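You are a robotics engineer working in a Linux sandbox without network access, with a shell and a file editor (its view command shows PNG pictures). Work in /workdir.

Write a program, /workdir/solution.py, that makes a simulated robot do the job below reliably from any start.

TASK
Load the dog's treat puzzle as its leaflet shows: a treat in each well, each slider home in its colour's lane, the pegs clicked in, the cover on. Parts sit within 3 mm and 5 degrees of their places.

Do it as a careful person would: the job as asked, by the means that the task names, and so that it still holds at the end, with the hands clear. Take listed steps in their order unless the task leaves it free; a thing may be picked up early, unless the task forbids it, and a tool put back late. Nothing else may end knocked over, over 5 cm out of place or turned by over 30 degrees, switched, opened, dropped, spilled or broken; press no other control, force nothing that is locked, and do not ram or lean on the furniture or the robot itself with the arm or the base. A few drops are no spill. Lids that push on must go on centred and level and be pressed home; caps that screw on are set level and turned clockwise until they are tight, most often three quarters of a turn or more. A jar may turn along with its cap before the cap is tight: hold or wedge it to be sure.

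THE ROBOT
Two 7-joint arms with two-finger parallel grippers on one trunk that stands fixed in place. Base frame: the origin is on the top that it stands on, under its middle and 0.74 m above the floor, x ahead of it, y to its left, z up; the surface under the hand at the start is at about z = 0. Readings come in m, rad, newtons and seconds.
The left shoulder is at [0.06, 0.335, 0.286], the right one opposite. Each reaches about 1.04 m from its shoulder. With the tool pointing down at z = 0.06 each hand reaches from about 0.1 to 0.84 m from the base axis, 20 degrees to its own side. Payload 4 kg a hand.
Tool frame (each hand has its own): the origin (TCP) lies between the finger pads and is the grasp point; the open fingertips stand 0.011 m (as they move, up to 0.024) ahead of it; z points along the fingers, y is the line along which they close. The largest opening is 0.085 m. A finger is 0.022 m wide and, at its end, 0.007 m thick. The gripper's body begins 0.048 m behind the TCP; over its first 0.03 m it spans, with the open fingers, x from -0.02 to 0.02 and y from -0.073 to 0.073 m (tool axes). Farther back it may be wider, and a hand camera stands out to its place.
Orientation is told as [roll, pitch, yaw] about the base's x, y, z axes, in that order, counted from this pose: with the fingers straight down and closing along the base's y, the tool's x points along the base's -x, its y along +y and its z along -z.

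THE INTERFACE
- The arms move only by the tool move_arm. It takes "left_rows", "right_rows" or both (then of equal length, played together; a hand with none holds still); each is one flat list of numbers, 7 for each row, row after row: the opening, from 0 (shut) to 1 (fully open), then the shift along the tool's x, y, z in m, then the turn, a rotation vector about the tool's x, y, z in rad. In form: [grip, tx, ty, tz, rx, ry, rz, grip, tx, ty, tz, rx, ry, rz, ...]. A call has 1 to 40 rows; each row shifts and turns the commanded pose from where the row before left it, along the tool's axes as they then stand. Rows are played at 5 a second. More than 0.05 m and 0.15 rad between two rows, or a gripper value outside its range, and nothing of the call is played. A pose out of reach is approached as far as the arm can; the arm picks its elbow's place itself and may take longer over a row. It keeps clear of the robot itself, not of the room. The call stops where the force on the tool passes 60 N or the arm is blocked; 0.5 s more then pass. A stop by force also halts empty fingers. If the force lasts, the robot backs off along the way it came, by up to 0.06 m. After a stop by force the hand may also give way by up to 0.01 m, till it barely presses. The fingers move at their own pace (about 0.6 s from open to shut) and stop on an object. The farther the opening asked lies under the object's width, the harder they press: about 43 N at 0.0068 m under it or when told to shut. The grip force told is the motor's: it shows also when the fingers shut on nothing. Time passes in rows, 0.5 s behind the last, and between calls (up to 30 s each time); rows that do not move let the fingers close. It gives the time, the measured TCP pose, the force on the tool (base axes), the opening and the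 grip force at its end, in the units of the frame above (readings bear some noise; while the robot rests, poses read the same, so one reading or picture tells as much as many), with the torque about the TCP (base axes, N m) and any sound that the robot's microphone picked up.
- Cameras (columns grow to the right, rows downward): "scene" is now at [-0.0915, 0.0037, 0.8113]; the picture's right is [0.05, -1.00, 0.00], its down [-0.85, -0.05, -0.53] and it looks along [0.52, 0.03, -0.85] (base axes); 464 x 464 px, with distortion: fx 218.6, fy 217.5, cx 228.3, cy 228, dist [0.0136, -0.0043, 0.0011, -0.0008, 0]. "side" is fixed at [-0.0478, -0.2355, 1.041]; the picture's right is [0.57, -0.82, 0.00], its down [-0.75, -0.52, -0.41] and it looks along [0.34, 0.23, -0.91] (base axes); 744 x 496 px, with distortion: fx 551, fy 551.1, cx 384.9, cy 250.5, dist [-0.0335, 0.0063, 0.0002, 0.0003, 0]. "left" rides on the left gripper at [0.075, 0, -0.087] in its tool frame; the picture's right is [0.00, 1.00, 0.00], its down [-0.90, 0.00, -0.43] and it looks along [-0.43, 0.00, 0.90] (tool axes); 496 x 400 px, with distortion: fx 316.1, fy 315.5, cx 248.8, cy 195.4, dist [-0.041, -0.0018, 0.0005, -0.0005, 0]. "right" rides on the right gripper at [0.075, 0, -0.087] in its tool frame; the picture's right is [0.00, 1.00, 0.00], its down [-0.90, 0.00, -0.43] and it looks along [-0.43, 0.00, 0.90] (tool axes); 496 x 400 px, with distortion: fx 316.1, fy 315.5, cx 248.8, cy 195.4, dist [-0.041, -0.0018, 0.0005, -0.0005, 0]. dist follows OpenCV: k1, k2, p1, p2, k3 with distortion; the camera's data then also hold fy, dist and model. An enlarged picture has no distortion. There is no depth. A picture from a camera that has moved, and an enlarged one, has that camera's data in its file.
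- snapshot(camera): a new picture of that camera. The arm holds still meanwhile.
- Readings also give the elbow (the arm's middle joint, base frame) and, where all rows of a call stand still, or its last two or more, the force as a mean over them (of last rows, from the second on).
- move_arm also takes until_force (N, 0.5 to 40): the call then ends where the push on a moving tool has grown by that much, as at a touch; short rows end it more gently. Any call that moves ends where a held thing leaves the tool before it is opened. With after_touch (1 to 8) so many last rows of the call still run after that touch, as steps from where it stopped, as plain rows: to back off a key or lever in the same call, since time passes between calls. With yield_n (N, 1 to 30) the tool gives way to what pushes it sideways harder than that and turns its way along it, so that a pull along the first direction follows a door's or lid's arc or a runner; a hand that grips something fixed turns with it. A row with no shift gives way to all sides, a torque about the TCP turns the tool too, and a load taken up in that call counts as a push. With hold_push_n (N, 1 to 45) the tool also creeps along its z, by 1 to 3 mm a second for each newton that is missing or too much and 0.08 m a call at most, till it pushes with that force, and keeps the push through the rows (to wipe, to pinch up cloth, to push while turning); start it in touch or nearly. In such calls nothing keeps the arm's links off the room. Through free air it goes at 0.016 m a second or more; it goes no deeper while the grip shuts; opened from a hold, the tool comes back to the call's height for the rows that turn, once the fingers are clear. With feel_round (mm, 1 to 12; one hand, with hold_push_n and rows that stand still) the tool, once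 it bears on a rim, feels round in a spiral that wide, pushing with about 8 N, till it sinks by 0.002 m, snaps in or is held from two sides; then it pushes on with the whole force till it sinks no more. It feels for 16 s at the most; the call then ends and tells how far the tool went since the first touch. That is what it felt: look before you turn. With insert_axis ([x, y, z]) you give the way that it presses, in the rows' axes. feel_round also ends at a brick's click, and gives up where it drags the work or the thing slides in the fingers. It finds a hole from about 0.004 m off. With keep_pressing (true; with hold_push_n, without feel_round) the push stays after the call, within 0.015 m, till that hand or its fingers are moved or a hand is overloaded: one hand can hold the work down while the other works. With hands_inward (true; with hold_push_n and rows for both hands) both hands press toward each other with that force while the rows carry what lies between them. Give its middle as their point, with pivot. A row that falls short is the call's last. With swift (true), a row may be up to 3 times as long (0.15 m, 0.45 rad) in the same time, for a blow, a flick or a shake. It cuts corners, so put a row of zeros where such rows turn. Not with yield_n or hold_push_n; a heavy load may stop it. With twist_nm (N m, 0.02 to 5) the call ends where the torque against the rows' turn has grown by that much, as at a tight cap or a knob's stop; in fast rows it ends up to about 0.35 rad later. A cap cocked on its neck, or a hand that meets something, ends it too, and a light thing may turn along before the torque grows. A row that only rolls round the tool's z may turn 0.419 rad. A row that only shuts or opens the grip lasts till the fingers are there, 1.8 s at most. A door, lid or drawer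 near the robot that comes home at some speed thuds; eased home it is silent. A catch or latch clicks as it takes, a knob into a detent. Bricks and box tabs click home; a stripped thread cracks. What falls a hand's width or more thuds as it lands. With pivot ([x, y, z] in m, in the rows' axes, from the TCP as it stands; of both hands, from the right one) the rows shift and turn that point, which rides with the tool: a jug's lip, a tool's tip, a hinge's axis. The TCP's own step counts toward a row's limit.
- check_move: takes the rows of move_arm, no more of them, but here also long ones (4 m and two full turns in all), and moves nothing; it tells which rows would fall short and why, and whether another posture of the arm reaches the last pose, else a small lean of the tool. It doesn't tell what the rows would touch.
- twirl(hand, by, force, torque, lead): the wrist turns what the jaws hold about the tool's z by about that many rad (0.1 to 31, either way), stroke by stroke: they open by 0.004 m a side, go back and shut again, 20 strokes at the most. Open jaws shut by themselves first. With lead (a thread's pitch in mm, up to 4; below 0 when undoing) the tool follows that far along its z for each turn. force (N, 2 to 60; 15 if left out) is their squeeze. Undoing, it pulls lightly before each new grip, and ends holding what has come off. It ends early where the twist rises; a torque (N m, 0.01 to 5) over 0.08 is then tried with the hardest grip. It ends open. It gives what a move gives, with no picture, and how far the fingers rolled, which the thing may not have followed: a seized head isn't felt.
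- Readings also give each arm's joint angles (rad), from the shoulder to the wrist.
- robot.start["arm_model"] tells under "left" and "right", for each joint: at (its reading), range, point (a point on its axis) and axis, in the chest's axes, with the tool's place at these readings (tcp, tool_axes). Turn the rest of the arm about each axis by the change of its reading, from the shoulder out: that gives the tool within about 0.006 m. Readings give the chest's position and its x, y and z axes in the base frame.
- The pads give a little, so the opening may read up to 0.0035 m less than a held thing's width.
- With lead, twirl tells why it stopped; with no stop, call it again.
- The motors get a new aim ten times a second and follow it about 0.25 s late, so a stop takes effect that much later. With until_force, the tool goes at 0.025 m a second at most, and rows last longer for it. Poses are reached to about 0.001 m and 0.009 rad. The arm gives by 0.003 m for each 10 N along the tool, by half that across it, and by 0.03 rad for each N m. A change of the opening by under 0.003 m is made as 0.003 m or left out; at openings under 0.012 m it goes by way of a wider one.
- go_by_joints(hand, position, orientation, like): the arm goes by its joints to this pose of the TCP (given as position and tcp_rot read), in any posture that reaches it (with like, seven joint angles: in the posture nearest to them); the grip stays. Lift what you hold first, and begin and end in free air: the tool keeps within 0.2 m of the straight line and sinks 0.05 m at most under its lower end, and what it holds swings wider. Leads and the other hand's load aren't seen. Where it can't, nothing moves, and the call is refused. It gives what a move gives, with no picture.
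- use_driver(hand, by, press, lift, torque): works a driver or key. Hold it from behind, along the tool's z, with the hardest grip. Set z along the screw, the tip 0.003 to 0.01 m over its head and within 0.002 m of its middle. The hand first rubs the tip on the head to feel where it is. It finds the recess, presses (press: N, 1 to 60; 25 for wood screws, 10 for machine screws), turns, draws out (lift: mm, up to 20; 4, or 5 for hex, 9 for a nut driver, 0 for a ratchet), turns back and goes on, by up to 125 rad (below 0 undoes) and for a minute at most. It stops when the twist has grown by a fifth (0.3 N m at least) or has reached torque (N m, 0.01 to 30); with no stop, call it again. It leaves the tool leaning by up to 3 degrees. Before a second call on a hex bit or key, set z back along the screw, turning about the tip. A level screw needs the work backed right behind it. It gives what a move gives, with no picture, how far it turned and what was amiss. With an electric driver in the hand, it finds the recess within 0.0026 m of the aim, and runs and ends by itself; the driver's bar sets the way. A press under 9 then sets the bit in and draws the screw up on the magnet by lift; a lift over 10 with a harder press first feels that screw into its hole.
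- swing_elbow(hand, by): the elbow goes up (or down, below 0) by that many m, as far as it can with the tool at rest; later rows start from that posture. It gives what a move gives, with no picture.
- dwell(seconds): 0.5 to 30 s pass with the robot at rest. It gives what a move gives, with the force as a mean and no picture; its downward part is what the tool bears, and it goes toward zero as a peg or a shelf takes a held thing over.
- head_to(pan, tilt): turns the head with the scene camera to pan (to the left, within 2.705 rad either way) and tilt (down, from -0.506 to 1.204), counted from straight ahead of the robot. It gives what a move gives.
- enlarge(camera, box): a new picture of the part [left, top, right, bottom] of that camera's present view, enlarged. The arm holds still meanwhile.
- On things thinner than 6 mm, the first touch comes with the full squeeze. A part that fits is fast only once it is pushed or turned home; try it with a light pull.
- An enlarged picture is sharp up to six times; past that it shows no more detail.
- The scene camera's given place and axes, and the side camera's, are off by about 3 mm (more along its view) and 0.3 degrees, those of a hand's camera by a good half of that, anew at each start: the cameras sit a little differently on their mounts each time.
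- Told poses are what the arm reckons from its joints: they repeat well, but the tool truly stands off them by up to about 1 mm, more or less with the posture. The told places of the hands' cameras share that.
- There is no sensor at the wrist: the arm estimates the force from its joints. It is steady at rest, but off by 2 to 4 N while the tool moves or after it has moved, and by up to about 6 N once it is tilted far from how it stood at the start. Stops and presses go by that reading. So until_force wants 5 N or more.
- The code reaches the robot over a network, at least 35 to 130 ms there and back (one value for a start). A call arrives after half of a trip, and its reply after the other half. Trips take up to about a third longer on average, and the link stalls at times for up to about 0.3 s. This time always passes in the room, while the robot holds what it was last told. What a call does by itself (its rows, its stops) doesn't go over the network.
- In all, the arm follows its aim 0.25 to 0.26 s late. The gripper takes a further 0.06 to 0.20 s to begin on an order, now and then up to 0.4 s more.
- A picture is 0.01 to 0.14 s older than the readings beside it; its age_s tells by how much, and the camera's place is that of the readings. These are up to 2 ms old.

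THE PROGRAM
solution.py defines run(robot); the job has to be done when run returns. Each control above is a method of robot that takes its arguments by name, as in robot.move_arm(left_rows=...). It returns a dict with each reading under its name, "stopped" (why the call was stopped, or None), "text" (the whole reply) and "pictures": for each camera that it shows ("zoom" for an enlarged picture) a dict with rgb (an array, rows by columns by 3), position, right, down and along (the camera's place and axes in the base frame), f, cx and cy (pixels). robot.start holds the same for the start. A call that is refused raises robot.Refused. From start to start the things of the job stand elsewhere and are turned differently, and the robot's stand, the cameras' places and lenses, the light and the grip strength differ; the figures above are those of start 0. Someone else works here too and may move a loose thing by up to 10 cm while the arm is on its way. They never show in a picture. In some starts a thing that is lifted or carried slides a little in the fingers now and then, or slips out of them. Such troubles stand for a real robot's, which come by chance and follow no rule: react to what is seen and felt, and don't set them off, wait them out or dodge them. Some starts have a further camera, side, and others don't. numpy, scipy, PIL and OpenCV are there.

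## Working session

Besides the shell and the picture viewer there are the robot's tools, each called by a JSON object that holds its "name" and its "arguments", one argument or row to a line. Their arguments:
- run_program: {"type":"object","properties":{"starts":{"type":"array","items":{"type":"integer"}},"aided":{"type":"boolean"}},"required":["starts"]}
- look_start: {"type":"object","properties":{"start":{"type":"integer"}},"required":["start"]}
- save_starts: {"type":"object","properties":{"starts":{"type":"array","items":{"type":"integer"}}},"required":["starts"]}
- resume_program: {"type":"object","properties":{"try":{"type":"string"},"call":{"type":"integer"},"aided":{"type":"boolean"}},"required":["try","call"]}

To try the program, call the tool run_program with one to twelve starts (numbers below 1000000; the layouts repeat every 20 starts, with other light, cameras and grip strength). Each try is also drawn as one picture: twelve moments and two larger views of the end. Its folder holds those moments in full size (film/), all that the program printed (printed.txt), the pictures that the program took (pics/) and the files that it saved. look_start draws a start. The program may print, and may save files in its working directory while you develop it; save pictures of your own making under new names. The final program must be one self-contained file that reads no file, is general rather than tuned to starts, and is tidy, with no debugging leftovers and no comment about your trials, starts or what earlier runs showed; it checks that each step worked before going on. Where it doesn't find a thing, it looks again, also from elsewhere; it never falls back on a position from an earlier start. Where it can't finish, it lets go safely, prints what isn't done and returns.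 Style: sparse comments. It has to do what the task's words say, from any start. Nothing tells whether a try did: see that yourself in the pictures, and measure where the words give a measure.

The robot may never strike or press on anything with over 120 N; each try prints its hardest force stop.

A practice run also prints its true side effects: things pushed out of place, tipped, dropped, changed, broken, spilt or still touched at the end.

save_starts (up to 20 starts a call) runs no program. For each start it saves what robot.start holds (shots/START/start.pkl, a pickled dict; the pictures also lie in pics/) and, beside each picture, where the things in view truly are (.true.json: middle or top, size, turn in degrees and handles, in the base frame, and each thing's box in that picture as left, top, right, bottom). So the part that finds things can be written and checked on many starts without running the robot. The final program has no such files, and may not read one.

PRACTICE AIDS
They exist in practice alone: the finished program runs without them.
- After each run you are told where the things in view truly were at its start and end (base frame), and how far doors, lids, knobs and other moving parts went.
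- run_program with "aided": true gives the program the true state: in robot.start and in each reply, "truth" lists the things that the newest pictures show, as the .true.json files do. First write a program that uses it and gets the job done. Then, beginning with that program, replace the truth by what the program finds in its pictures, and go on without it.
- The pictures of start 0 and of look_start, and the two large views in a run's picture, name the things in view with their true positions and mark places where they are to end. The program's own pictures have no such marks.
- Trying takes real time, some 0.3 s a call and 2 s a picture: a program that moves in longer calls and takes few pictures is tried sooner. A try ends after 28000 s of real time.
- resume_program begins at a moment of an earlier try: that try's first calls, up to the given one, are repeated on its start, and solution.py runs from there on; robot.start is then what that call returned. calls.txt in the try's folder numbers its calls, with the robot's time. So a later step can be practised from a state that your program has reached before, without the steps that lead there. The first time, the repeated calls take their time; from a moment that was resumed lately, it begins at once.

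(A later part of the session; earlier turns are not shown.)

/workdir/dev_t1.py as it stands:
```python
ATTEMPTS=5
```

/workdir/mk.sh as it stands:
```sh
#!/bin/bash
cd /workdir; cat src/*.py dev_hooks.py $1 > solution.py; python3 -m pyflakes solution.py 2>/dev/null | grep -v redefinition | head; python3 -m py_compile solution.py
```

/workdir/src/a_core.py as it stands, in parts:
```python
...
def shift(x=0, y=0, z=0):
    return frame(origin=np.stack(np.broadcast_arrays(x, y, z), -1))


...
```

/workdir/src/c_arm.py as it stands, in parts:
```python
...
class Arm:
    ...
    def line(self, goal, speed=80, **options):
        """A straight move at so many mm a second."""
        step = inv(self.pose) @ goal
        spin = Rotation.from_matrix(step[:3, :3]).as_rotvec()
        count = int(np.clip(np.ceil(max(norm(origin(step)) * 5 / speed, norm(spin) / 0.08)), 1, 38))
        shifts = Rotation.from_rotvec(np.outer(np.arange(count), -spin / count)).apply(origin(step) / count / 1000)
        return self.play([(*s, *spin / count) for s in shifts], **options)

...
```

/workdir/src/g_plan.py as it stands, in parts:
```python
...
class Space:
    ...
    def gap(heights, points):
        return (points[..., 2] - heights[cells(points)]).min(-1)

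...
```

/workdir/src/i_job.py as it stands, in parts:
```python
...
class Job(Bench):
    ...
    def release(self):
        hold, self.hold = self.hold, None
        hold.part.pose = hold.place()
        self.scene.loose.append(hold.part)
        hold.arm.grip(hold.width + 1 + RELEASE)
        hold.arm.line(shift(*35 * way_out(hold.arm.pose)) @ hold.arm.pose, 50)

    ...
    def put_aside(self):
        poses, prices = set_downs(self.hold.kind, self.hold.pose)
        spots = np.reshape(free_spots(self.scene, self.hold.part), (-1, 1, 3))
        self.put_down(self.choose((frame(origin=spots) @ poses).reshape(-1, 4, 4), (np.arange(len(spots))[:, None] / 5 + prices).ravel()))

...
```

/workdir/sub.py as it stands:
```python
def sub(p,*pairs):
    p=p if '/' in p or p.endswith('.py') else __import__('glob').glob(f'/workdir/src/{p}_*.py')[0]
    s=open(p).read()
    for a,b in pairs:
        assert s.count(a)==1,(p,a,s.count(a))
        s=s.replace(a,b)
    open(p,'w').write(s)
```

```bash
cd /workdir && cat src/g_plan.py src/h_work.py
```

```text
# ---------------------------------------------------------------- keeping clear

FINGER_POINTS = np.r_[grid((-11, -4, 4, 11), (0, 7), (0,)), grid((-11, 0, 11), (0, 12), (-7, -15, -24, -33)),
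                      grid((-15, 0, 15), (10, 30), (-46,))]
BODY_POINTS = np.r_[grid((-20, 20), range(-40, 41, 20), (-48,)), grid((-20, 20), (-70, -55, 55, 70), (-65, -90)),
                    grid((-52, -35), (-25, 0, 25), (-80, -100, -122)), grid((64, 81, 98), (-14, 14), (-82, -99, -116)),
                    grid((50, 80), (-46, 0, 46), (-135, -170)), ring(38, -100, 10),
                    np.vstack([ring(48, z, 10) for z in (-150, -200, -255, -310)])]
JOINT_POINTS = 54 * np.r_[ring(1, 0, 8), ring(0.7, -0.7, 6), [[0, 0, -1]]]


def finger_points(width):
    one = FINGER_POINTS + origin(shift(0, width / 2, fingertip(width)))[..., None, :]
    return np.concatenate([one, one * [1, -1, 1]], -2)


def park_pose(arm, scene):
    return shift(330, scene.wall - 105 if arm.side > 0 else -470, 330) @ turn('z', 90 * arm.side) @ DOWN


def way_out(poses):
    """The direction nearest to up that keeps a part between the pads."""
    closing = poses[..., :3, 1]
    way = UP - closing * closing[..., 2:]
    return way / (norm(way, axis=-1, keepdims=True) + 1e-9)


class Space:
    """What an arm may not touch: the scene, grown by margins, and the other arm."""

    def __init__(self, scene, arms, without=None):
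        self.bare = scene.heights(without).astype(np.float32)
        self.tight, self.roomy, self.wide = (cv2.dilate(self.bare, disc(margin / CELL)) for margin in (2, 6, 10))
        self.parks = {arm: park_pose(arm, scene) for arm in arms}

    @staticmethod
    def gap(heights, points):
        return (points[..., 2] - heights[cells(points)]).min(-1)

    def body_gap(self, arm, joints, poses):
        elbow, wrist, _ = arm.forward(joints)
        links = [joint[:, None] + JOINT_POINTS for joint in (elbow, (elbow + wrist) / 2, wrist)]
        points = np.concatenate([apply(poses, BODY_POINTS)] + links, 1)
        other = next(origin(pose) for key, pose in self.parks.items() if key is not arm)
        crowded = (arm.side * (points[..., 1] - other[1]) < 125) & (points[..., 2] > other[2] - 50)
        return np.where(crowded.any(-1), -1, self.gap(self.wide, points))

    def finger_cost(self, poses, width, room):
        """The cost of being near things, for fingers that come in with so much room and close to that width."""
        points = np.concatenate([apply(poses, finger_points(width + extra)) for extra in {0, room}], 1)
        points = np.concatenate([points + step * way_out(poses)[:, None] for step in (0, 12)], 1)
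        return np.select([self.gap(heights, points) >= 0.5 for heights in (self.roomy, self.tight, self.bare)], [0, 2, 7], np.inf)

    def arm_cost(self, arm, poses, costs, back=35):
        """Adds the cost of holding each tool pose and of leaving it by that much; also gives the joints."""
        total, joints = np.full(len(poses), np.inf), np.zeros((len(poses), 7))
        ok = np.flatnonzero(np.isfinite(costs))
        away = frame(origin=back * way_out(poses[ok])) @ poses[ok]
        q = arm.inverse(poses[ok])
        backed = arm.inverse(away, q)
        reached = np.abs(q - backed).max(1) < 40
        ok, q, away, backed = ok[reached], q[reached], away[reached], backed[reached]
        body = np.minimum(self.body_gap(arm, q, poses[ok]), self.body_gap(arm, backed, away))
        strain = np.clip(np.abs(q[:, 3:]) - [134, 120, 95, 125], 0, None).sum(1) / 15
        total[ok], joints[ok] = np.where(body >= 4, costs[ok] + strain + np.clip(20 - body, 0, None) / 10, np.inf), q
        return total, joints

    def rate(self, arm, poses, width, room=0, back=35):
        return self.arm_cost(arm, poses, self.finger_cost(poses, width, room), back)

    def clearance(self, arm, joints, load):
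        poses = arm.forward(joints)[2]
        tips = apply(poses, np.r_[finger_points(arm.width), load])
        return np.minimum(self.body_gap(arm, joints, poses), self.gap(self.roomy, tips)), origin(poses)

    def passable(self, arm, start, end, load):
        steps = int(np.abs(end - start).max() / 1.5) + 3
        gaps, path = self.clearance(arm, np.linspace(start, end, steps), load)
        away = np.min([norm(path - path[k], axis=1) for k in (0, -1)], 0)
        direct = norm(path - np.linspace(path[0], path[-1], steps), axis=1).max() < 170
        direct &= path[:, 2].min() > min(path[0, 2], path[-1, 2]) - 40
        return direct and (gaps >= np.minimum(min(gaps[0], gaps[-1], 4) - 3 + 0.15 * away, 15)).all()

    def route(self, arm, goal, load, random):
        """Joint waypoints to the goal: the shortest free path through raised and scattered stops."""
        start = arm.joints * [1, 1, 0, 1, 1, 1, 1]
        stops = [start + (goal - start) * random.random((150, 7)) + random.uniform(-1, 1, (150, 7)) * [15, 15, 0, 20, 15, 20, 15]
                 - [0, 10, 0, 0, 0, 0, 0]]
        for joints in (start, goal):
            pose = arm.forward(joints)[2]
            stops.append(arm.inverse(shift(z=np.array([30, 70, 130, 200])) @ pose, joints))
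            stops.append(arm.inverse(pose @ shift(z=np.array([-50, -110])), joints))
        stops = np.vstack(stops)
        stops = stops[((stops > JOINT_LOW) & (stops < JOINT_HIGH) & (np.abs(stops[:, 5:6]) > 8)).all(1)]
        nodes = np.vstack([arm.joints, goal, stops[self.clearance(arm, stops, load)[0] > 15]])
        lengths, free = 15 + norm(nodes[:, None] - nodes, axis=-1), set()
        for _ in range(800):
            onward, path = dijkstra(lengths, indices=1, return_predecessors=True)[1], [0]
            while path[-1] not in (1, -9999):
                path.append(onward[path[-1]])
            if path[-1] != 1:
                break
            for leg in zip(path, path[1:]):
                if leg not in free and not self.passable(arm, *nodes[list(leg)], load):
                    lengths[leg] = lengths[leg[::-1]] = np.inf
                    break
                free.add(leg)
            else:
                return list(nodes[path[1:]])
        raise Retry(f'the {arm.name} arm has no free way')


# ---------------------------------------------------------------- choosing grasps

SPINS = turn('z', np.arange(0, 360, 15))
RELEASE = 7.


class Grip:
    """A way to hold a part: the tool's pose in its frame, and whether it can be put into the puzzle so."""

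    def __init__(self, tips, width, cost, final=False, slants=(0,)):
        self.tool, self.width, self.cost, self.final = tips @ shift(z=-fingertip(width)), width, cost, final
        self.slants = np.array(slants)


def grips(kind):
    """Lean is about the closing axis; side shifts the pads across the part; sink is how low the tips' corner goes."""
    def corner(lean):
        return 11 * abs(np.sin(np.radians(lean)))

    def across(lean, height, side=0, depth=0):
        return shift(z=height) @ turn('y', lean) @ DOWN @ shift(side, 0, depth)

    def from_side(lean, height, sink):
        return across(lean, height, depth=(sink - corner(lean - 90)) / corner(lean) * 11)

    def lengthwise(width, sinks, cost):
        return [Grip(turn('x', 90) @ turn('z', flip) @ DOWN @ shift(side, 0, sink), width, cost + abs(side) / 4)
                for flip, side, sink in grid((0, 180), (0, 5, -5), sinks)]

    if kind is PEG:
        found = [Grip(across(lean, 4), 22, abs(abs(lean) - 42) / 10 + 2 * (lean > 0), True) for lean in (-36, -42, -48, 36, 42, 48)]
        found += [Grip(across(lean, 5), 22, 0.5, True) for lean in (0, 18, -18)]
        found += [Grip(from_side(sign * lean, height, sink), 22, abs(lean - 90) / 20 + abs(height - 8) / 3 + (8.5 - sink) / 1.5)
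                  for sign, lean, height, sink in grid((1, -1), (42, 54, 66, 78, 90, 102, 114, 126, 138), (0, 8, 16), (8.5, 5.5, 2.5))
                  if sink > 5 or abs(lean - 90) < 15]
        return found + lengthwise(48, (8, 4), 4)
    if kind is TREAT:
        found = [Grip(across(lean, max(sink, corner(lean) - 6.5), side), 26, abs(lean) / 7 + (sink + 2.5) / 1.5 + abs(side) / 2,
                      abs(lean) <= 24 and not side, (0, 8, -8, 15, -15) if abs(lean) <= 24 else (0,))
                 for lean, sink, side in grid(range(-48, 49, 12), (-2.5, 0.5, 2.7), (0, 4, -4))]
        found += [Grip(from_side(sign * lean, 0, sink), 26, 4 + (9 - sink) / 2)
                  for sign, lean, sink in grid((1, -1), range(54, 127, 12), (9, 5, 2.4))]
        return found + lengthwise(16, (6, 1), 6)
    spins = range(0, 360, 15) if kind in SLIDERS else (90,)
    return [Grip(turn('z', spin) @ across(lean, (10.5 if kind is COVER else -0.5) + 0.8 * corner(lean)), 2 * kind.grip_radius,
                 abs(lean) / 7 + 3 * abs(np.cos(np.radians(spin))), abs(lean) <= 24)
            for spin, lean in grid(spins, range(-48, 49, 12))]


GRIPS = {kind: grips(kind) for kind in (TREAT, PEG, COVER, *SLIDERS)}
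Grasp = collections.namedtuple('Grasp', 'cost arm grip tool opening joints')


def find_grasps(space, kind, pose, finals=False, scatter=np.zeros):
    """The best way for each arm to take the part with each grip, cheapest first."""
    grips = [grip for grip in GRIPS[kind] if grip.final or not finals]
    ends = turn('y', [0, 180] if kind is TREAT and tilt(pose) > 40 else [0])
    spins = (ends[:, None] @ (SPINS[:1] if kind in SLIDERS else SPINS)).reshape(-1, 1, 4, 4)
    tools = [(spins @ turn('x', grip.slants) @ grip.tool).reshape(-1, 4, 4) for grip in grips]
    index = np.repeat(np.arange(len(grips)), list(map(len, tools)))
    costs = np.concatenate([np.tile(grip.cost + np.abs(grip.slants) / 4, len(spins)) for grip in grips])
    tools = np.concatenate(tools)
    poses = pose @ tools
    keep = (np.abs(poses[:, 2, 1]) < 0.55) & (poses[:, 2, 2] < -0.5)
    tools, poses, index, costs = tools[keep], poses[keep], index[keep], costs[keep]
    widths, rooms = np.array([grip.width for grip in grips])[index], (18, 8)
    table = np.array([space.finger_cost(poses, widths, room) + 2 * k for k, room in enumerate(rooms)])
    costs = costs + table.min(0) + 3 * np.abs(poses[:, 2, 1]) + scatter(len(costs))
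    found = {}
    for arm in space.parks:
        total, joints = space.arm_cost(arm, poses, costs)
        for k in np.argsort(total)[:np.isfinite(total).sum()]:
            if (arm, index[k]) not in found:
                found[arm, index[k]] = Grasp(total[k], arm, grips[index[k]], tools[k], widths[k] + rooms[table[:, k].argmin()], joints[k])
    return sorted(found.values(), key=lambda grasp: grasp.cost)


def best_carry(space, grasps, goals, limit=np.inf):
    """The cheapest grasp with a goal; goals gives poses and prices for a part's pose in the tool's frame."""
    best = limit, None, None
    for grasp in grasps[:30]:
        poses, prices = goals(inv(grasp.grip.tool))
        if len(poses) and grasp.cost + prices.min() < best[0]:
            costs, joints = space.rate(grasp.arm, poses @ grasp.grip.tool, grasp.grip.width, RELEASE)
            costs += grasp.cost + prices + np.abs(joints - grasp.joints).max(1) / 150
            if costs.min() < best[0]:
                best = costs.min(), grasp, poses[costs.argmin()]
    return best


def entries(place, puzzle):
    """The poses at which a part may be let go of over its place, and their prices."""
    lifts, prices = {TREAT: ((15, 20, 26.5, 29.5), (0, 0.3, 3, 4)), PEG: ((6, 8), (0, 1))}.get(place.kind, ((0,), (0,)))
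    x, y, z = place.home
    y, spins = (DOT_Y - 4, SPINS[::12]) if place.kind in SLIDERS else (y, SPINS)
    return (puzzle @ shift(x, y, z + np.array(lifts))[:, None] @ spins).reshape(-1, 4, 4), np.repeat(prices, len(spins))


def set_downs(kind, held):
    """The poses over the origin at which a part so held may be let go of, and their prices."""
    poses = frame((SPINS[::2, None] @ turn('y', np.arange(-54, 55, 6)) @ DOWN @ held)[..., :3, :3].reshape(-1, 3, 3))
    lean, on_side = tilt(poses), np.abs(tilt(poses) - 90)
    if kind is PEG:
        prices = np.where(on_side < 10, on_side / 3, np.inf)
    elif kind is TREAT:
        prices = np.select([on_side > 47, on_side < 4], [(90 - on_side) / 10, 9], np.inf)
    else:
        prices = np.where(lean < 25, lean / 5, np.inf)
    poses, prices = poses[np.isfinite(prices)], prices[np.isfinite(prices)]
    return shift(z=0.7 - apply(poses, kind.points)[..., 2].min(-1)) @ poses, prices


def free_spots(scene, part):
    """Level places with room around them, the handiest first."""
    height, radius = scene.heights(part).astype(np.float32), part.kind.radius
    level = cv2.dilate(height, disc((radius + 6) / CELL)) == cv2.erode(height, disc((radius + 6) / CELL))
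    roomy = cv2.dilate(height, disc((radius + 24) / CELL)) <= np.minimum(height + 10, BOARD_TOP)
    x, y = plan_in(np.eye(4))
    good = (level & roomy & (x > 140) & (x < 460) & (y > scene.wall - 1100))[::8, ::8]
    points = (FLOOR_PLAN + height[..., None] * UP)[::8, ::8][good]
    spots = []
    for point in points[np.argsort(norm(points - origin(part.pose), axis=1) + norm(points - origin(scene.puzzle), axis=1))]:
        if all(norm(point - other) > 35 for other in spots):
            spots.append(point)
    return spots[:20]


def plan_stage(scene, space, part, grasps, entry, limit):
    """A carry to a free spot from which the part is easy to put in."""
    kind, best = part.kind, (limit, None, None)
    rests = SPINS[::2] @ turn('y', 90) if kind is PEG else SPINS[:1]
    rests = shift(z=-apply(rests[0], kind.points)[:, 2].min()) @ rests

    def goals(held):
        poses, prices = set_downs(kind, held)
        return shift(*spot) @ poses, prices + onward[(poses[:, :3, 2] @ rests[:, :3, 2].T).argmax(1)]

    for spot in free_spots(scene, part):
        onward = np.array([best_carry(space, find_grasps(space, kind, shift(*spot) @ rest, True), lambda _: entry)[0] for rest in rests])
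        best = min(best, best_carry(space, grasps, goals, best[0]), key=lambda carry: carry[0])
        if best[0] < grasps[0].cost + 5:
            break
    return best


# ---------------------------------------------------------------- moving and looking

NOTHING = np.zeros((0, 3))


class Hold:
    """A part in a hand, with its pose in the tool's frame: as it was gripped and as it was last seen."""

    def __init__(self, arm, part, pose):
        self.arm, self.part, self.kind, self.width = arm, part, part.kind, arm.width
        self.gripped = self.pose = pose

    def place(self):
        return self.arm.pose @ self.pose


class Bench:
    def __init__(self, robot):
        self.robot, self.scene = robot, Scene()
        self.arms = self.left, self.right = Arm(robot, 'left'), Arm(robot, 'right')
        self.hold, self.setbacks, self.random = None, 0, np.random.default_rng(0)

    def scatter(self, count):
        """Added to costs, so that a choice which failed is not made again and again."""
        return min(self.setbacks, 3) * self.random.random(count)

    def space(self, without=None):
        return Space(self.scene, self.arms, without)

    def holds(self, arm):
        return self.hold is not None and self.hold.arm is arm

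    def check_hold(self):
        hold = self.hold
        if hold and hold.arm.width < hold.width - 3:
            self.hold = None
            raise Retry(f'the {hold.kind.name} slipped out')

    def travel(self, arm, pose, joints=None):
        self.park(self.right if arm is self.left else self.left)
        self.go(arm, pose, joints)

    def go(self, arm, pose, joints=None):
        goal = arm.inverse(pose, joints)
        if np.isnan(goal).any():
            raise Retry(f'the {arm.name} arm does not reach there')
        load = apply(self.hold.pose, self.hold.kind.points[::4]) if self.holds(arm) else NOTHING
        for stop in self.space().route(arm, goal, load, self.random):
            arm.swing(stop)
            self.check_hold()

    def park(self, arm):
        pose = park_pose(arm, self.scene)
        if norm(origin(pose - arm.pose)) > 10:
            self.go(arm, pose)

    def use(self, arm, opening):
        if arm.opening != opening and not self.holds(arm):
            arm.grip(opening)

    def wake(self):
        for arm in self.arms:
            arm.line(shift(-20, 0, max(0, 350 - arm.pose[2, 3])) @ arm.pose)
        for arm in sorted(self.arms, key=lambda arm: -abs(arm.pose[1, 3])):
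            joints = arm.inverse(shift(340, 280 * arm.side, 350) @ turn('z', 180) @ DOWN)
            joints[6] = np.clip(arm.joints[6], -140, 140)
            arm.swing(joints)

    def survey(self, x=330):
        """Takes pictures of the whole table, and finds the puzzle and the fixtures in them."""
        taken = []
        for arm, stops in ((self.right, (-405, -155)), (self.left, (345, 95, -125))):
            self.use(arm, FULL_OPENING)
            for y in stops:
                self.travel(arm, shift(x, y, 330) @ turn('z', 90 * arm.side) @ DOWN)
                taken.append((arm, arm.look()))
        views = [view for _, view in taken]
        self.scene.puzzle = find_puzzle(views, self.scene.puzzle)
        self.scene.read_fixtures(views)
        for arm in self.arms:
            if not arm.calibrated:
                self.calibrate(arm)
        for arm, view in taken:
            view.pose = view.told @ arm.mount
        self.scene.read_fixtures(views)
        note('survey', origin(self.scene.puzzle), views=views, pose=self.scene.puzzle)
        return [self.scene.mask(view) for view in views]

    def calibrate(self, arm):
        """Finds how the hand's camera really sits, from the puzzle seen all round."""
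        self.use(arm, FULL_OPENING)
        x, y, _ = origin(self.scene.puzzle)
        views = []
        for roll, height in list(zip((-135, -45, 45, 135), (200, 140, 200, 140)))[::1 if arm.joints[6] < 0 else -1]:
            for z in (height, 260):
                joints = arm.inverse(shift(min(x, 350), y, z) @ turn('z', 180) @ DOWN)
                if np.isfinite(joints).all():
                    joints[6] = roll
                    self.travel(arm, arm.forward(joints)[2], joints)
                    views.append(arm.look())
                    break
        pose, mount, quality = fit_puzzle(views, find_puzzle(views), (6, 6, 0.1, 0, 0, 3), np.array([2, 2, 3, .2, .2, .2]))
        note('calibrate', arm.name, origin(pose), origin(mount), quality)
        if quality < 0.5:
            raise Retry('the puzzle is not seen well')
        arm.mount, arm.calibrated, self.scene.puzzle = mount, True, pose

    def refit_puzzle(self, arm):
        """Measures the puzzle's pose from where the hand is."""
        view = arm.look()
        for part in self.scene.others():
            for piece in part.pieces() if part.kind is not TREAT else []:
                view.hide(piece)
        if self.hold:
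            for piece in self.hold.kind.pieces:
                view.hide(apply(self.hold.place(), 1.05 * piece))
        pose, _, quality = max((fit_puzzle([view], self.scene.puzzle @ shift(*step), (4, 4, 0.3, 0, 0, 2), reaches=(4, 3, 2, 1.2, 0.8))
                                for step in np.r_[np.zeros((1, 3)), ring(3, 0, 4)]), key=lambda fit: fit[2])
        note('puzzle', origin(inv(self.scene.puzzle) @ pose), quality, views=[view], pose=pose)
        if quality < 0.4:
            raise Retry('the puzzle is not where it was')
        self.scene.puzzle = shift(z=-pose[2, 3]) @ pose

    def vantages(self, arm, point, without, count, on_puzzle):
        """Tool poses that show the point from different sides and, if asked, much of the puzzle."""
        space = self.space(without)
        x, y, z, yaw = grid(range(-180, 181, 30), range(-180, 181, 30), (150, 210), range(0, 360, 45)).T
        poses = shift(point[0] + x, point[1] + y, z) @ turn('z', yaw) @ DOWN
        pixels = arm.camera.project(apply(inv(poses), point[None])[:, 0])
        sight = origin(poses @ arm.camera.pose) - point
        slant = np.degrees(np.arctan2(norm(sight[:, :2], axis=1), sight[:, 2]))
        keep = (np.abs(pixels - [248, 150]) < [160, 75]).all(1) & (slant > 10) & (slant < 38) & (poses[:, 0, 3] > 100)
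        poses, sight, slant = poses[keep], sight[keep], slant[keep]
        costs, joints = space.rate(arm, poses, FULL_OPENING, back=0)
        line = point + sight[:, None] / sight[:, None, 2:] * np.arange(4, 120, 4)[:, None]
        costs += np.abs(slant - 30) / 8 + 3 * (space.gap(space.wide, line) < 0) + poses[:, 2, 3] / 100
        if on_puzzle:
            pixels = arm.camera.project(apply(inv(poses) @ self.scene.puzzle, EDGE_POINTS[::5]))
            costs += 15 * np.clip(0.6 - (np.abs(pixels - [248, 130]) < [240, 125]).all(-1).mean(-1), 0, None)
        ways, chosen, last = sight / norm(sight, axis=1, keepdims=True), [], arm.joints
        for _ in range(count):
            total = costs + np.abs(joints - last).max(1) / 60
            for other in chosen:
                total += 12 * np.clip(0.8 - norm(ways - ways[other], axis=1), 0, None)
            if np.isfinite(total).any():
                chosen.append(total.argmin())
                last = joints[chosen[-1]]
        return poses[chosen]

    def close_views(self, part, on_puzzle):
        """Enlarged pictures of a part; on the puzzle, each is first aligned with the puzzle."""
        point, views = origin(part.pose), []
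        arm = self.left if point[1] > self.scene.wall - 600 else self.right
        self.use(arm, FULL_OPENING)
        for pose in self.vantages(arm, point, part, 2 if part.place else 3, on_puzzle):
            self.travel(arm, pose)
            views.append(self.scene.mask(arm.look(point, part.kind.radius + 30), not on_puzzle))
            if on_puzzle:
                self.refit_puzzle(arm)
                views[-1].puzzle = self.scene.puzzle
        for view in views if on_puzzle else []:
            view.pose, view.puzzle = self.scene.puzzle @ inv(view.puzzle) @ view.pose, self.scene.puzzle
        return views

    def inspect(self, part):
        """Measures a part's pose from close by, and whether it is on the last stretch to a place."""
        scene, kind = self.scene, part.kind
        near = scene.in_puzzle(origin(part.pose))
        views = self.close_views(part, np.all(np.abs(near[:2]) < [130, 87.5]))
        part.place = None
        for place in PLACES:
            if place.kind is kind and place not in scene.filled and norm((place.nearest(near) - near)[:2]) < 12:
                pose, quality = fit_in_place(place, views, scene.puzzle, near)
                note('inplace', place.name, scene.in_puzzle(origin(pose)) - place.home, tilt(pose), quality, views=views, kind=kind, pose=pose)
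                if quality > 0.55:
                    part.pose, part.place = pose, place
                    return
        pose, quality = find_pose(kind, views, origin(part.pose), scene.doubt)
        note('inspect', kind.name, origin(pose), tilt(pose), quality, views=views, kind=kind, pose=pose)
        if quality < 0.62:
            raise Retry(f'the {kind.name} is not seen well')
        part.pose = scene.settle(kind, pose)

    def take_stock(self):
        """Finds every part that is not yet in its place."""
        scene, kinds = self.scene, (RED, BLUE, COVER, YELLOW, PEG, TREAT)
        scene.loose = []
        for x in (330, 260, 385):
            views = self.survey(x)
            for on_puzzle, kind in itertools.product((False, True), kinds):
                for pose in scene.candidates(views, kind, on_puzzle) if scene.missing(kind) else []:
                    if scene.missing(kind) and scene.vacant(kind, origin(pose)):
                        part = Part(kind, pose)
                        with contextlib.suppress(Retry):
                            self.inspect(part)
                            scene.loose += [part] * scene.vacant(kind, origin(part.pose))
            if not any(map(scene.missing, kinds)):
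                return
```

```bash
cd /workdir && cat src/i_job.py dev_hooks.py dev.py t10.py t11.py sub.py
```

```text
# ---------------------------------------------------------------- the job

ATTEMPTS = 12
AIMS = np.array([(0, 0), (0, 0), (1, 0), (-1, 0), (0, 1), (0, -1), (2, 0), (-2, 0), (1, 1), (-1, -1), (1, -1), (-1, 1)])


class Job(Bench):
    def pick(self, part, grasp):
        kind, (_, arm, grip, tool, opening, joints) = part.kind, grasp
        self.use(arm, opening)
        target = part.pose @ tool
        self.travel(arm, shift(*35 * way_out(target)) @ target, joints)
        view = self.scene.mask(arm.look(origin(part.pose), kind.radius + 20))
        pose, quality = refit_part(kind, [view], part.pose, (3, 3, 0.3, 0, 0, 4), reaches=(5, 3, 2, 1))
        note('pregrasp', arm.name, tilt(target @ DOWN), origin(pose - part.pose), quality, views=[view], kind=kind, pose=pose)
        if quality < 0.5 or norm(origin(pose - part.pose)) > 6:
            raise Retry(f'the {kind.name} is not where it was')
        target = pose @ tool
        arm.line(shift(*18 * way_out(target)) @ target)
        if arm.line(target, 25, until_force=12)['stopped'] and norm(origin(arm.pose - target)) > 2:
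            raise Retry(f'the hand met something beside the {kind.name}')
        arm.reach(target, 20, 1)
        reply = arm.grip(0)
        note('gripped', arm.width, reply[arm.name + '_grip_force'], arm.force, origin(arm.pose - target))
        if abs(arm.width + 1 - grip.width) > 3:
            arm.grip(opening)
            raise Retry(f'the {kind.name} is not gripped well')
        self.hold = Hold(arm, part, shift(*origin(inv(arm.pose) @ target) * [1, 0, 1]) @ inv(grip.tool))
        self.scene.loose.remove(part)
        arm.line(shift(z=12) @ arm.pose, 30)
        arm.line(shift(z=25) @ arm.pose)
        self.measure_hold()

    def measure_hold(self):
        self.check_hold()
        hold, kind = self.hold, self.hold.kind
        view = hold.arm.look(origin(hold.place()), kind.radius + 12)
        pose, quality = fit_held(kind, view, hold.arm.pose, hold.gripped)
        note('hold', origin(pose - hold.gripped), np.degrees(Rotation.from_matrix((pose @ inv(hold.gripped))[:3, :3]).as_rotvec()), quality, views=[view], kind=kind, pose=hold.arm.pose @ pose)
        if quality < 0.35:
            raise Retry(f'the {kind.name} is not seen well in the hand')
        hold.pose = pose

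    def tool_for(self, goal):
        """The tool pose that brings the held part to the goal."""
        return goal @ inv(self.hold.pose)

    def choose(self, goals, prices):
        """The best of the goals for the held part."""
        arm = self.hold.arm
        costs, joints = self.space().rate(arm, self.tool_for(goals), self.hold.width + 1, RELEASE)
        costs += prices + np.abs(joints - arm.joints).max(1) / 150 + self.scatter(len(goals))
        if np.isinf(costs).all():
            raise Retry(f'the {self.hold.kind.name} cannot be set down there as it is held')
        return goals[costs.argmin()]

    def release(self):
        hold, self.hold = self.hold, None
        hold.part.pose = hold.place()
        self.scene.loose.append(hold.part)
        hold.arm.grip(hold.width + 1 + RELEASE)
        hold.arm.line(shift(*35 * way_out(hold.arm.pose)) @ hold.arm.pose, 50)

    def put_down(self, goal):
        arm = self.hold.arm
        self.travel(arm, shift(z=30) @ self.tool_for(goal))
        arm.line(shift(z=12) @ self.tool_for(goal))
        arm.line(self.tool_for(goal), 15, until_force=8)
        self.check_hold()
        self.release()

    def put_aside(self):
        poses, prices = set_downs(self.hold.kind, self.hold.pose)
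        spots = np.reshape(free_spots(self.scene, self.hold.part), (-1, 1, 3))
        self.put_down(self.choose((frame(origin=spots) @ poses).reshape(-1, 4, 4), (np.arange(len(spots))[:, None] / 5 + prices).ravel()))

    def grasps(self, part):
        return find_grasps(self.space(part), part.kind, part.pose, scatter=self.scatter)

    def fetch(self, part, place):
        """Picks the part up so that it can go to the place, by way of a free spot if need be."""
        for attempt in range(4):
            space, grasps, entry = self.space(part), self.grasps(part), entries(place, self.scene.puzzle)
            cost, direct, _ = best_carry(space, [grasp for grasp in grasps if grasp.grip.final], lambda _: entry)
            staged, c2 = None, 0
            if grasps and cost > grasps[0].cost + 4 and (attempt == 0 or direct is None):
                c2, staged, stage = plan_stage(self.scene, space, part, grasps, entry, cost - 1)
            note('plan', place.name, grasps[0].cost if grasps else np.inf, cost, [c2] * bool(staged))
            if staged:
                self.pick(part, staged)
                self.put_down(stage)
                self.inspect(part)
            elif direct:
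                return self.pick(part, direct)
            elif not self.make_room(part):
                break
        raise Retry(f'no way to take the {part.kind.name} is found')

    def make_room(self, part):
        """Moves a close neighbour to a free spot."""
        for other in sorted(self.scene.loose, key=lambda other: norm(origin(other.pose - part.pose)))[1:]:
            if norm(origin(other.pose - part.pose)) < 90 and self.grasps(other):
                self.pick(other, self.grasps(other)[0])
                self.put_aside()
                self.inspect(other)
                self.inspect(part)
                return True
        return False

    def aim(self, entry):
        """The tool pose that brings the held part to the entry, by fresh pictures of both."""
        self.measure_hold()
        self.refit_puzzle(self.hold.arm)
        return self.tool_for(self.scene.puzzle @ entry)

    def put_in(self, place):
        """Lowers the held part into the puzzle, aiming a little aside if it meets a rim, and lets go of it."""
        arm, part = self.hold.arm, self.hold.part
        entry = inv(self.scene.puzzle) @ self.choose(*entries(place, self.scene.puzzle))
        clear = shift(z=max(PUZZLE_TOP + 3 - apply(entry, part.kind.points)[:, 2].min(), 3))
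        self.travel(arm, shift(z=22) @ clear @ self.tool_for(self.scene.puzzle @ entry))
        target = self.aim(entry)
        for along, across in AIMS * ((1.5, 0.8) if part.kind is PEG else (0.9, 0.6)):
            arm.reach(clear @ target, 40, 2)
            closing = arm.pose[:3, 1]
            target = shift(*along * np.cross(closing, UP) + across * closing) @ self.aim(entry)
            arm.reach(clear @ target, 20)
            reply = arm.line(target, 10, until_force=9 if part.kind is PEG else 7)
            note('down', bool(reply['stopped']), origin(arm.pose - target), arm.force, along, across)
            self.check_hold()
            if arm.pose[2, 3] < target[2, 3] + 4:
                self.release()
                part.pose, part.place = self.scene.puzzle @ shift(*place.nearest(origin(entry))), place
                return
        raise Retry(f'the {part.kind.name} does not go in')

    def reach_to_poke(self, part, start, end, spins):
        """Brings shut fingertips to start, in a posture that also serves for end (both in the puzzle's frame)."""
        def tools(point):
            return self.scene.puzzle @ shift(*point) @ spins @ DOWN @ shift(z=-fingertip(0))

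        space, best = self.space(part), (np.inf,)
        for arm in self.arms:
            (costs, joints), (onward, _) = (space.rate(arm, tools(point), 0) for point in (start, end))
            costs += onward + np.abs(joints - arm.joints).max(1) / 60 + 3 * (arm.pose[2, 3] > 250)
            if costs.min() < best[0]:
                best = costs.min(), arm, costs.argmin()
        if len(best) == 1:
            raise Retry(f'no hand reaches the {part.kind.name}')
        _, arm, k = best
        self.use(arm, 0)
        self.travel(arm, shift(z=35) @ tools(start)[k])
        self.refit_puzzle(arm)
        if arm.line(tools(start)[k], 25, until_force=10)['stopped'] and part.kind in SLIDERS:
            raise Retry(f'the hand met something at the {part.kind.name}')
        return arm, tools(end)[k]

    def slide_home(self, part):
        behind, at = [0, -20, 0.5], self.scene.in_puzzle(origin(part.pose))
        arm, end = self.reach_to_poke(part, part.place.nearest(at) + behind - 5 * ALONG, part.place.home + behind + 2 * ALONG,
                                      turn('z', np.array([90, -90])))
        reply = arm.line(end, 25, until_force=25)
        note('slid', reply['stopped'], origin(inv(end) @ arm.pose), arm.force @ self.scene.puzzle[:3, :3], heard(reply))
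        arm.line(shift(*-5 * self.scene.puzzle[:3, 1]) @ arm.pose, 25)
        arm.line(shift(z=35) @ arm.pose)

    def press_home(self, part):
        """Presses harder each time, and lets up in between so that a cocked peg rights itself. True once it snaps."""
        top = self.scene.in_puzzle(origin(part.pose))[2] + part.kind.top
        x, y, z = part.place.home
        arm, end = self.reach_to_poke(part, (x, y, top + 4), (x, y, z + part.kind.top), SPINS[::2])
        snaps = arm.snaps
        # Under load the hand strays away from its shoulder, so it presses a little towards it.
        way = (arm.shoulder - origin(end)) * [1, 1, 0] / 2800 - UP
        for force in (15, 22, 22, 30, 37, 44):
            reply = arm.line(shift(z=-2) @ end, 10, until_force=8)
            note('touch', bool(reply['stopped']), origin(arm.pose - end), arm.force, heard(reply))
            reply = arm.play(np.zeros((10, 6)), hold_push_n=force, insert_axis=(way @ arm.pose[:3, :3] / norm(way)).tolist())
            note('pressed', force, reply['stopped'], origin(arm.pose - end), arm.force, (arm.shoulder - origin(end))[:2], heard(reply))
            proud = arm.pose[2, 3] - end[2, 3]
            arm.line(shift(z=proud + 5) @ end, 20)
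            if arm.snaps > snaps or part.kind is COVER and proud < 1.5 or proud > 9:
                break
        arm.line(shift(z=40) @ arm.pose)
        return arm.snaps > snaps

    def centre(self, part):
        """Drags a treat to the middle of its well with the fingertips on its top."""
        off = (self.scene.in_puzzle(origin(part.pose)) - part.place.home) * [1, 1, 0]
        top = part.place.home + part.kind.top * UP
        arm, end = self.reach_to_poke(part, top + off / 2 + 5 * UP, top + 5 * UP, SPINS[::2])
        reply = arm.line(shift(z=-8) @ arm.pose, 10, until_force=7)
        note('ontreat', bool(reply['stopped']), origin(arm.pose - end), arm.force)
        step = -off @ (inv(arm.pose) @ self.scene.puzzle)[:3, :3].T / 4000
        reply = arm.play([np.zeros(6)] * 3 + [(*step, 0, 0, 0)] * 4, hold_push_n=7)
        note('dragged', reply['stopped'], origin(arm.pose - end), arm.force)
        arm.line(shift(z=40) @ arm.pose)

    def fill(self, place):
        scene = self.scene
        parts = [part for part in scene.loose if part.kind is place.kind and part.place in (place, None)]
        if not parts:
            raise Retry(f'no {place.kind.name} is found')
        part = next((part for part in parts if part.place), None)
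        if part is None:
            part = min(parts, key=lambda part: min((grasp.cost for grasp in self.grasps(part)), default=np.inf))
            self.fetch(part, place)
            self.put_in(place)
            self.inspect(part)
        if not self.seat(part, place):
            raise Retry(f'the {place.kind.name} does not sit right')
        scene.loose.remove(part)
        scene.filled.append(place)

    def seat(self, part, place):
        """Brings a part home over its last stretch, and tells whether it is seen or heard to be there."""
        def home():
            off = norm(self.scene.in_puzzle(origin(part.pose)) - place.home)
            return part.place is place and off < (1.5 if part.kind is PEG else 1.9) and tilt(part.pose) < 5

        for _ in range(3):
            if part.place is not place:
                return False
            if part.kind is TREAT:
                if home():
                    return True
                self.centre(part)
            elif part.kind in SLIDERS:
                self.slide_home(part)
            elif self.press_home(part):
                return True
            part.pose = self.scene.puzzle @ shift(*place.home)
            self.inspect(part)
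            if home():
                return True
        return part.kind is TREAT and part.place is place

    def back_off(self):
        for arm in self.arms:
            if arm.pose[2, 3] < 110:
                arm.line(shift(z=45) @ arm.pose, 40)
        with contextlib.suppress(Retry):
            self.check_hold()

    def complete(self):
        """Fills the places in the leaflet's order; after a setback it takes stock anew."""
        self.wake()
        for _ in range(ATTEMPTS):
            try:
                if self.hold:
                    self.survey()
                    self.put_aside()
                self.take_stock()
                for place in PLACES:
                    if place not in self.scene.filled:
                        self.fill(place)
                return
            except (Retry, self.robot.Refused) as setback:
                print(f'Setback: {setback}')
                note('SETBACK', setback)
                self.setbacks += 1
                self.back_off()

    def leave(self):
        if self.hold:
            with contextlib.suppress(Retry, self.robot.Refused):
                self.put_aside()
        for arm in sorted(self.arms, key=lambda arm: -arm.pose[2, 3]):
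            with contextlib.suppress(Retry, self.robot.Refused):
                self.park(arm)


def run(robot):
    job = Job(robot)
    job.complete()
    job.leave()
    undone = [place.name for place in PLACES if place not in job.scene.filled]
    print('Not done: ' + ', '.join(undone) if undone else 'The puzzle is loaded.')


import pickle, time, traceback, re
LOG=[]; BENCH=[]; CALLS=[0,0.]; TRUTH=[None]
np.set_printoptions(suppress=True,linewidth=200,precision=2)
_View_init=View.__init__
def _init(self,picture,mount=np.eye(4),tool=None,width=0.):
    _View_init(self,picture,mount,tool,width); p=dict(picture); p['rgb']=np.asarray(p['rgb'],np.uint8); self.raw=(p,mount,tool,width)
View.__init__=_init
def heard(reply): return ' '.join(re.findall(r'[^.\n]*(?:click|thud|sound|heard|crack|snap)[^.\n]*',reply['text']))
def state():
    sc=BENCH[0].scene; h=BENCH[0].hold
    return dict(puzzle=sc.puzzle,boards=sc.boards,stands=sc.stands,leaflets=sc.leaflets,wall=sc.wall,filled=[PLACES.index(p) for p in sc.filled],
        loose=[(p.kind.name,p.pose,p.place and PLACES.index(p.place)) for p in sc.loose],
        arms=[dict(mount=a.mount,calibrated=a.calibrated,opening=a.opening,joints=a.joints,pose=a.pose,width=a.width) for a in BENCH[0].arms],hold=h and (h.arm.name,h.kind.name,h.pose,h.width))
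def note(tag,*a,views=(),kind=None,pose=None):
    line=tag+' '+' '.join(f'{x:.2f}' if isinstance(x,float) else str(x) for x in a)
    open('notes.txt','a').write(f'{CALLS[0]} {CALLS[1]:.0f} {line}\n')
    if tag!='reach':
        LOG.append(dict(tag=tag,line=line,call=CALLS[0],raw=[v.raw for v in views],clear=[np.packbits(v.clear) for v in views],vp=[(v.pose,v.puzzle) for v in views],kind=kind and kind.name,pose=pose,state=state(),truth=TRUTH[0] if views else None))
class Spy:
    def __init__(self,robot): self.robot=robot; self.start=robot.start; self.Refused=robot.Refused
    def __getattr__(self,name):
        def call(**k):
            r=getattr(self.robot,name)(**k)
            if name=='go_by_joints':
                a=getattr(BENCH[0],k['hand']); open('swings.txt','a').write(f"{CALLS[0]+1} {r['clock']-CALLS[1]:.2f} {np.abs(np.degrees(k['like'])-a.joints).max():.1f} {np.abs(np.degrees(k['like'])-np.degrees(r[a.name+'_joint angles'])).max():.1f} {a.joints} {np.degrees(k['like'])}\n")
            CALLS[0]+=1; CALLS[1]=r.get('clock',CALLS[1]); TRUTH[0]=r.get('truth',TRUTH[0])
            if heard(r) or r.get('stopped'): open('notes.txt','a').write(f'{CALLS[0]} {CALLS[1]:.0f} EVENT {name} {r.get("stopped")} {heard(r)}\n')
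            return r
        return call
_Job_init=Job.__init__
def _jinit(self,robot): _Job_init(self,robot); BENCH.append(self)
Job.__init__=_jinit
_run=run
def run(robot):
    try: _run(Spy(robot))
    except Exception: note('CRASH',traceback.format_exc()); print(traceback.format_exc())
    pickle.dump(LOG,open('log.pkl','wb'))
import glob,pickle,types,os,time
from PIL import Image
exec(''.join(open(f).read() for f in sorted(glob.glob('/workdir/src/*.py'))))
np.set_printoptions(suppress=True,linewidth=200,precision=2)
def note(*a,**k): pass
def logs(pat='runs/007_start*'):
    for f in sorted(glob.glob(pat+'/log.pkl')):
        yield f.split('start')[1].split('/')[0],pickle.load(open(f,'rb'))
def V(l,mount=np.eye(4)): return View(l['pic'],mount,l['T'],l['w'])
def sheet(ims,cols,name='m1',scale=1):
    ims=[np.dstack([i]*3) if i.ndim==2 else i for i in ims]
    h=max(i.shape[0] for i in ims); w=max(i.shape[1] for i in ims); rows=-(-len(ims)//cols)
    o=np.zeros((rows*h,cols*w,3),np.uint8)
    for k,i in enumerate(ims): o[k//cols*h:k//cols*h+i.shape[0],k%cols*w:k%cols*w+i.shape[1]]=np.clip(i,0,255)
    if scale!=1: o=cv2.resize(o,None,fx=scale,fy=scale,interpolation=cv2.INTER_AREA if scale<1 else cv2.INTER_CUBIC)
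    Image.fromarray(o).save(f'pics/{name}.png')
KINDS={k.name:k for k in (TREAT,PEG,COVER,*SLIDERS)}
def runlog(pat):
    return pickle.load(open(sorted(glob.glob(f'runs/{pat}*/log.pkl'))[-1],'rb'))
def views(l):
    out=[]
    for k,(r,c) in enumerate(zip(l['raw'],l['clear'])):
        v=View(*r)
        if 'vp' in l: v.pose,v.puzzle=l['vp'][k]
        pass; v.clear=np.unpackbits(c)[:v.clear.size].reshape(v.clear.shape).copy(); out.append(v)
    return out
def drawn(v,kind=None,pose=None,dim=True):
    im=np.clip(v.rgb,0,255).astype(np.uint8).copy()
    if dim: im[v.clear==0]=im[v.clear==0]//2+30
    if pose is not None:
        pts=apply(pose,outline(v,kind,pose)[0] if kind else EDGE_POINTS)
        for u in v.project(pts): cv2.circle(im,tuple(np.round(u).astype(int)),1,(0,255,255),-1)
    return im
def show(pat,tags,cols=4,scale=0.7,sl=slice(None)):
    L=[l for l in runlog(pat) if any(l['line'].startswith(t) for t in tags)][sl]
    for l in L: print(l['line'])
    sheet([drawn(v,KINDS.get(l['kind']),l['pose']) for l in L for v in views(l)],cols,scale=scale)
def bench(l):
    """A Job with the state of a log entry, without a robot."""
    st=l['state']; start=pickle.load(open('shots/0/start.pkl','rb'))
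    J=Job(types.SimpleNamespace(start=start,Refused=KeyError)); S=J.scene
    for k in ('puzzle','boards','stands','leaflets','wall'): setattr(S,k,st[k])
    S.draw_fixtures(); S.filled=[PLACES[k] for k in st['filled']]
    for n,p,pl in st['loose']:
        S.loose.append(Part(KINDS[n],p)); S.loose[-1].place=None if pl is None else PLACES[pl]
    for a,d in zip(J.arms,st['arms']): a.__dict__.update(d)
    if st['hold']:
        a=getattr(J,st['hold'][0]); J.hold=Hold(a,Part(KINDS[st['hold'][1]],a.pose@st['hold'][2]),st['hold'][2])
    return J
from dev import *
import sys
def tp(T):
    p=[t for t in T if t['name']=='treat puzzle']
    return p and shift(*1000*np.array(p[0]['centre'])*[1,1,0])@turn('z',p[0]['yaw'])
for d in sorted(glob.glob(f'runs/{sys.argv[1]}*')):
  L=pickle.load(open(d+'/log.pkl','rb')); print('==',d); T=None; what=None
  for l in L:
    if l['truth']: T=l['truth']; st=l['state']
    if l['tag']=='plan': what=l['line']
    if what and sys.argv[2] in what and l['tag'] in('down','touch','inplace','felt','pressed'):
        s=''
        if l['tag'] in ('down','touch','inplace'):
          P=tp(T); 
          pl=[p for p in PLACES if p.name in what][0]
          c=[(apply(inv(P),1000*np.array([t['centre']]))[0]-pl.home,t['tilt']) for t in T if sys.argv[3] in t['name']] if len(P) else []
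          c=sorted(c,key=lambda e:norm(e[0][:2]))[:1]; s=f' | truth before {c[0][0].round(0)} tilt {c[0][1]}' if c else ''
        print(l['call'],__import__('re').sub(r'stopped in row.*(got|one|stop\))','STOP',l['line'])[:110].replace('the peg behind the ',''),s)
from dev import *
import sys
NAME={'treat':'dog treat','peg':'peg','cover':'cover'}
def holds(pat):
  for d in sorted(glob.glob(f'runs/{pat}*')):
    if not os.path.exists(d+'/log.pkl'): continue
    L=pickle.load(open(d+'/log.pkl','rb')); n=0
    for l in L:
      if l['tag']=='gripped': n=0
      if l['tag']=='hold' and l['raw'] and l['truth']:
        tool=l['raw'][0][2]; k=l['kind']
        c=[t for t in l['truth'] if NAME.get(k,k) in t['name']]
        c=min(c,key=lambda t:norm(1000*np.array(t['centre'])-origin(tool)),default=None)
        if n==0: first=l['state']['hold'][2]
        if c: yield d,l,n,tool,first,1000*np.array(c['centre']),c
        n+=1
if __name__=='__main__':
  for d,l,n,tool,first,c,t in holds(sys.argv[1]):
    true=apply(inv(tool),c[None])[0]-origin(first); est=origin(inv(tool)@l['pose'])-origin(first)
    if norm(true[[0,2]])>2.5 or norm(true-est)>2.5: print(d[5:],l['call'],n,l['kind'],'true',true.round(1),'est',est.round(1),'tilt',t['tilt'],round(float(tilt(l['pose']))),'nominal',round(float(tilt(tool@first))),'g',(-tool[2,:3]).round(1),l['line'][-4:])
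def sub(p,*pairs):
    p=p if '/' in p or p.endswith('.py') else __import__('glob').glob(f'/workdir/src/{p}_*.py')[0]
    s=open(p).read()
    for a,b in pairs:
        assert s.count(a)==1,(p,a,s.count(a))
        s=s.replace(a,b)
    open(p,'w').write(s)
```

```bash
cd /workdir && export OMP_NUM_THREADS=1 && python3 - <<'E'
from sub import sub
sub('g',("self.gap(heights, points) >= 0.5 for","self.gap(heights, points) >= 1.2 for"))
sub('i',("""        if self.hold:
            with contextlib.suppress(Retry, self.robot.Refused):
                self.put_aside()
        for arm in sorted""","""        if self.hold:
            with contextlib.suppress(Retry, self.robot.Refused):
                self.put_aside()
        if self.hold:
            arm = self.hold.arm
            arm.line(shift(z=-arm.pose[2, 3]) @ arm.pose, 25, until_force=8)
            self.release()
        for arm in sorted"""))
E
./mk.sh dev_t1.py; cat fk.sh; sed -n 1,200p fake.py; ls runs | tail -20
```

```text
export OMP_NUM_THREADS=1 OPENBLAS_NUM_THREADS=1
python3 fake.py $1 0 1 2 3 4 5 6 7 8 9 > /tmp/f1.out 2>&1 &
python3 fake.py $1 10 11 12 13 14 15 16 17 18 19 > /tmp/f2.out 2>&1; wait; cat /tmp/f1.out /tmp/f2.out | grep -v '^Setback' | sed "s/SETBACK:(Retry//"
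"""planner-only dry run on the truth of the saved layouts"""
import sys,json,traceback
exec(open('dev.py').read())
KN={'round dog treat':TREAT,'locking peg':PEG,'round cover':COVER,'red slider':RED,'yellow slider':YELLOW,'blue slider':BLUE}
def heard(r): return ''
NOTES=[]
def note(tag,*a,**k):
    if tag in ('plan','SETBACK'): NOTES.append((tag,a))
class Fake:
    class Refused(Exception): pass
    def __init__(s,start): s.start=start; s.r={k:start[k] for k in start if k.startswith(('left_','right_'))}; s.n=0; s.J=None; s.sw=0
    def set(s,arm,q,pose):
        n=arm.name; s.r[n+'_joint angles']=np.radians(q); s.r[n+'_position']=origin(pose)/1000; s.r[n+'_tcp_rot']=Rotation.from_matrix((pose@DOWN)[:3,:3]).as_euler('xyz'); s.n+=1
        return dict(s.r,stopped=None,text='')
    def go_by_joints(s,hand,position,orientation,like):
        a=getattr(s.J,hand); q=np.degrees(like); s.sw+=np.abs(q-a.joints).max(); return s.set(a,q,a.forward(q)[2])
    def move_arm(s,left_rows=None,right_rows=None,**o):
        a=s.J.left if left_rows else s.J.right; p=a.pose
        for r in np.reshape(left_rows or right_rows,(-1,7)): p=p@nudge(np.r_[r[1:4]*1000,np.degrees(r[4:])])
        w=r[0]*85; s.r[a.name+'_width']=(w+6 if round(w,3) in (19,15,9,11,41) else w)/1000
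        q=a.inverse(p)
        if np.isnan(q).any(): NOTES.extend([('NOIK',origin(p).round())]*(s.n>2)); q=a.joints
        return s.set(a,q,p)
class Dummy:
    pose=np.eye(4); puzzle=None
    def hide(s,p): pass
Arm.look=lambda s,*a: Dummy()
segment=lambda *a:(None,None)
fit_part=lambda kind,v,l,guess,*a,**k:(guess,1.)
fit_puzzle=lambda v,guess,*a,**k:(guess,np.eye(4),1.)
def setup(n,seed):
    start=pickle.load(open(f'shots/{n}/start.pkl','rb')); R=Fake(start); J=R.J=Job(R); S=J.scene; rnd=np.random.default_rng(seed)
    T={}
    for f in glob.glob(f'shots/{n}/pics/*.true.json'):
        d=json.load(open(f))
        for t in (d if isinstance(d,list) else d['things']): T[t['name'],tuple(t['centre'])]=t
    for t in T.values():
        c=1000*np.array(t['centre']); P=shift(c[0],c[1])@turn('z',t['yaw'])
        if t['name']=='treat puzzle': S.puzzle=P
        if t['name'].endswith('board'): S.boards.append(P)
        if t['name']=='treat board': S.stands.append(P@shift(y=60))
        if t['name'].endswith('leaflet'): S.leaflets.append(P@turn('z',90)@shift(-96.5))
        if t['name']=='oil lamp leaflet': S.wall=c[1]+850 if c[1]<0 else c[1]+350
    S.draw_fixtures()
    for t in T.values():
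        if t['name'] in KN:
            kind=KN[t['name']]; c=1000*np.array(t['centre'])
            ps=[shift(*c)@turn('z',a)@turn('y',t['tilt'])@turn('z',t['yaw']-a) for a in rnd.uniform(0,360)+np.arange(0,360,6)]
            S.loose.append(Part(kind,S.settle(kind,min(ps,key=lambda p:round(sum(np.abs(np.clip(S.gaps(kind,p)[:2],[1,-99],[99,-1]))))))))
    return J
def inspect(s,part):
    v=s.close_views(part,False); assert len(v)>=2,len(v)
    if part.place is None: part.pose=s.scene.settle(part.kind,part.pose)
def take_stock(s):
    for p in s.scene.loose: s.inspect(p)
Job.inspect=inspect; Job.take_stock=take_stock; ATTEMPTS=1
if __name__=='__main__':
  for n in sys.argv[2:]:
    J=setup(n,int(sys.argv[1])); NOTES.clear(); t0=time.time(); cnt=len(J.scene.loose)
    try: J.complete(); J.leave()
    except Exception: traceback.print_exc()
    print(n,cnt,len(J.scene.filled),f'calls {J.robot.n} deg {J.robot.sw:.0f} cpu {time.time()-t0:.0f}',' '.join((f"{a[0].split()[1][0]}{a[2]:.0f}"+(f"/{a[3][0]:.0f}" if a[3] else '')) if t=='plan' else f'{t}:{a}' for t,a in NOTES),flush=True)
007_start54
007_start55
008_start47
009_start41
009_start47
010_start42
010_start47
011_start42
011_start47
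012_start42
012_start47
013_start42
014_start47
015_start40
015_start42
015_start47
016_start41
016_start42
016_start43
016_start44
```

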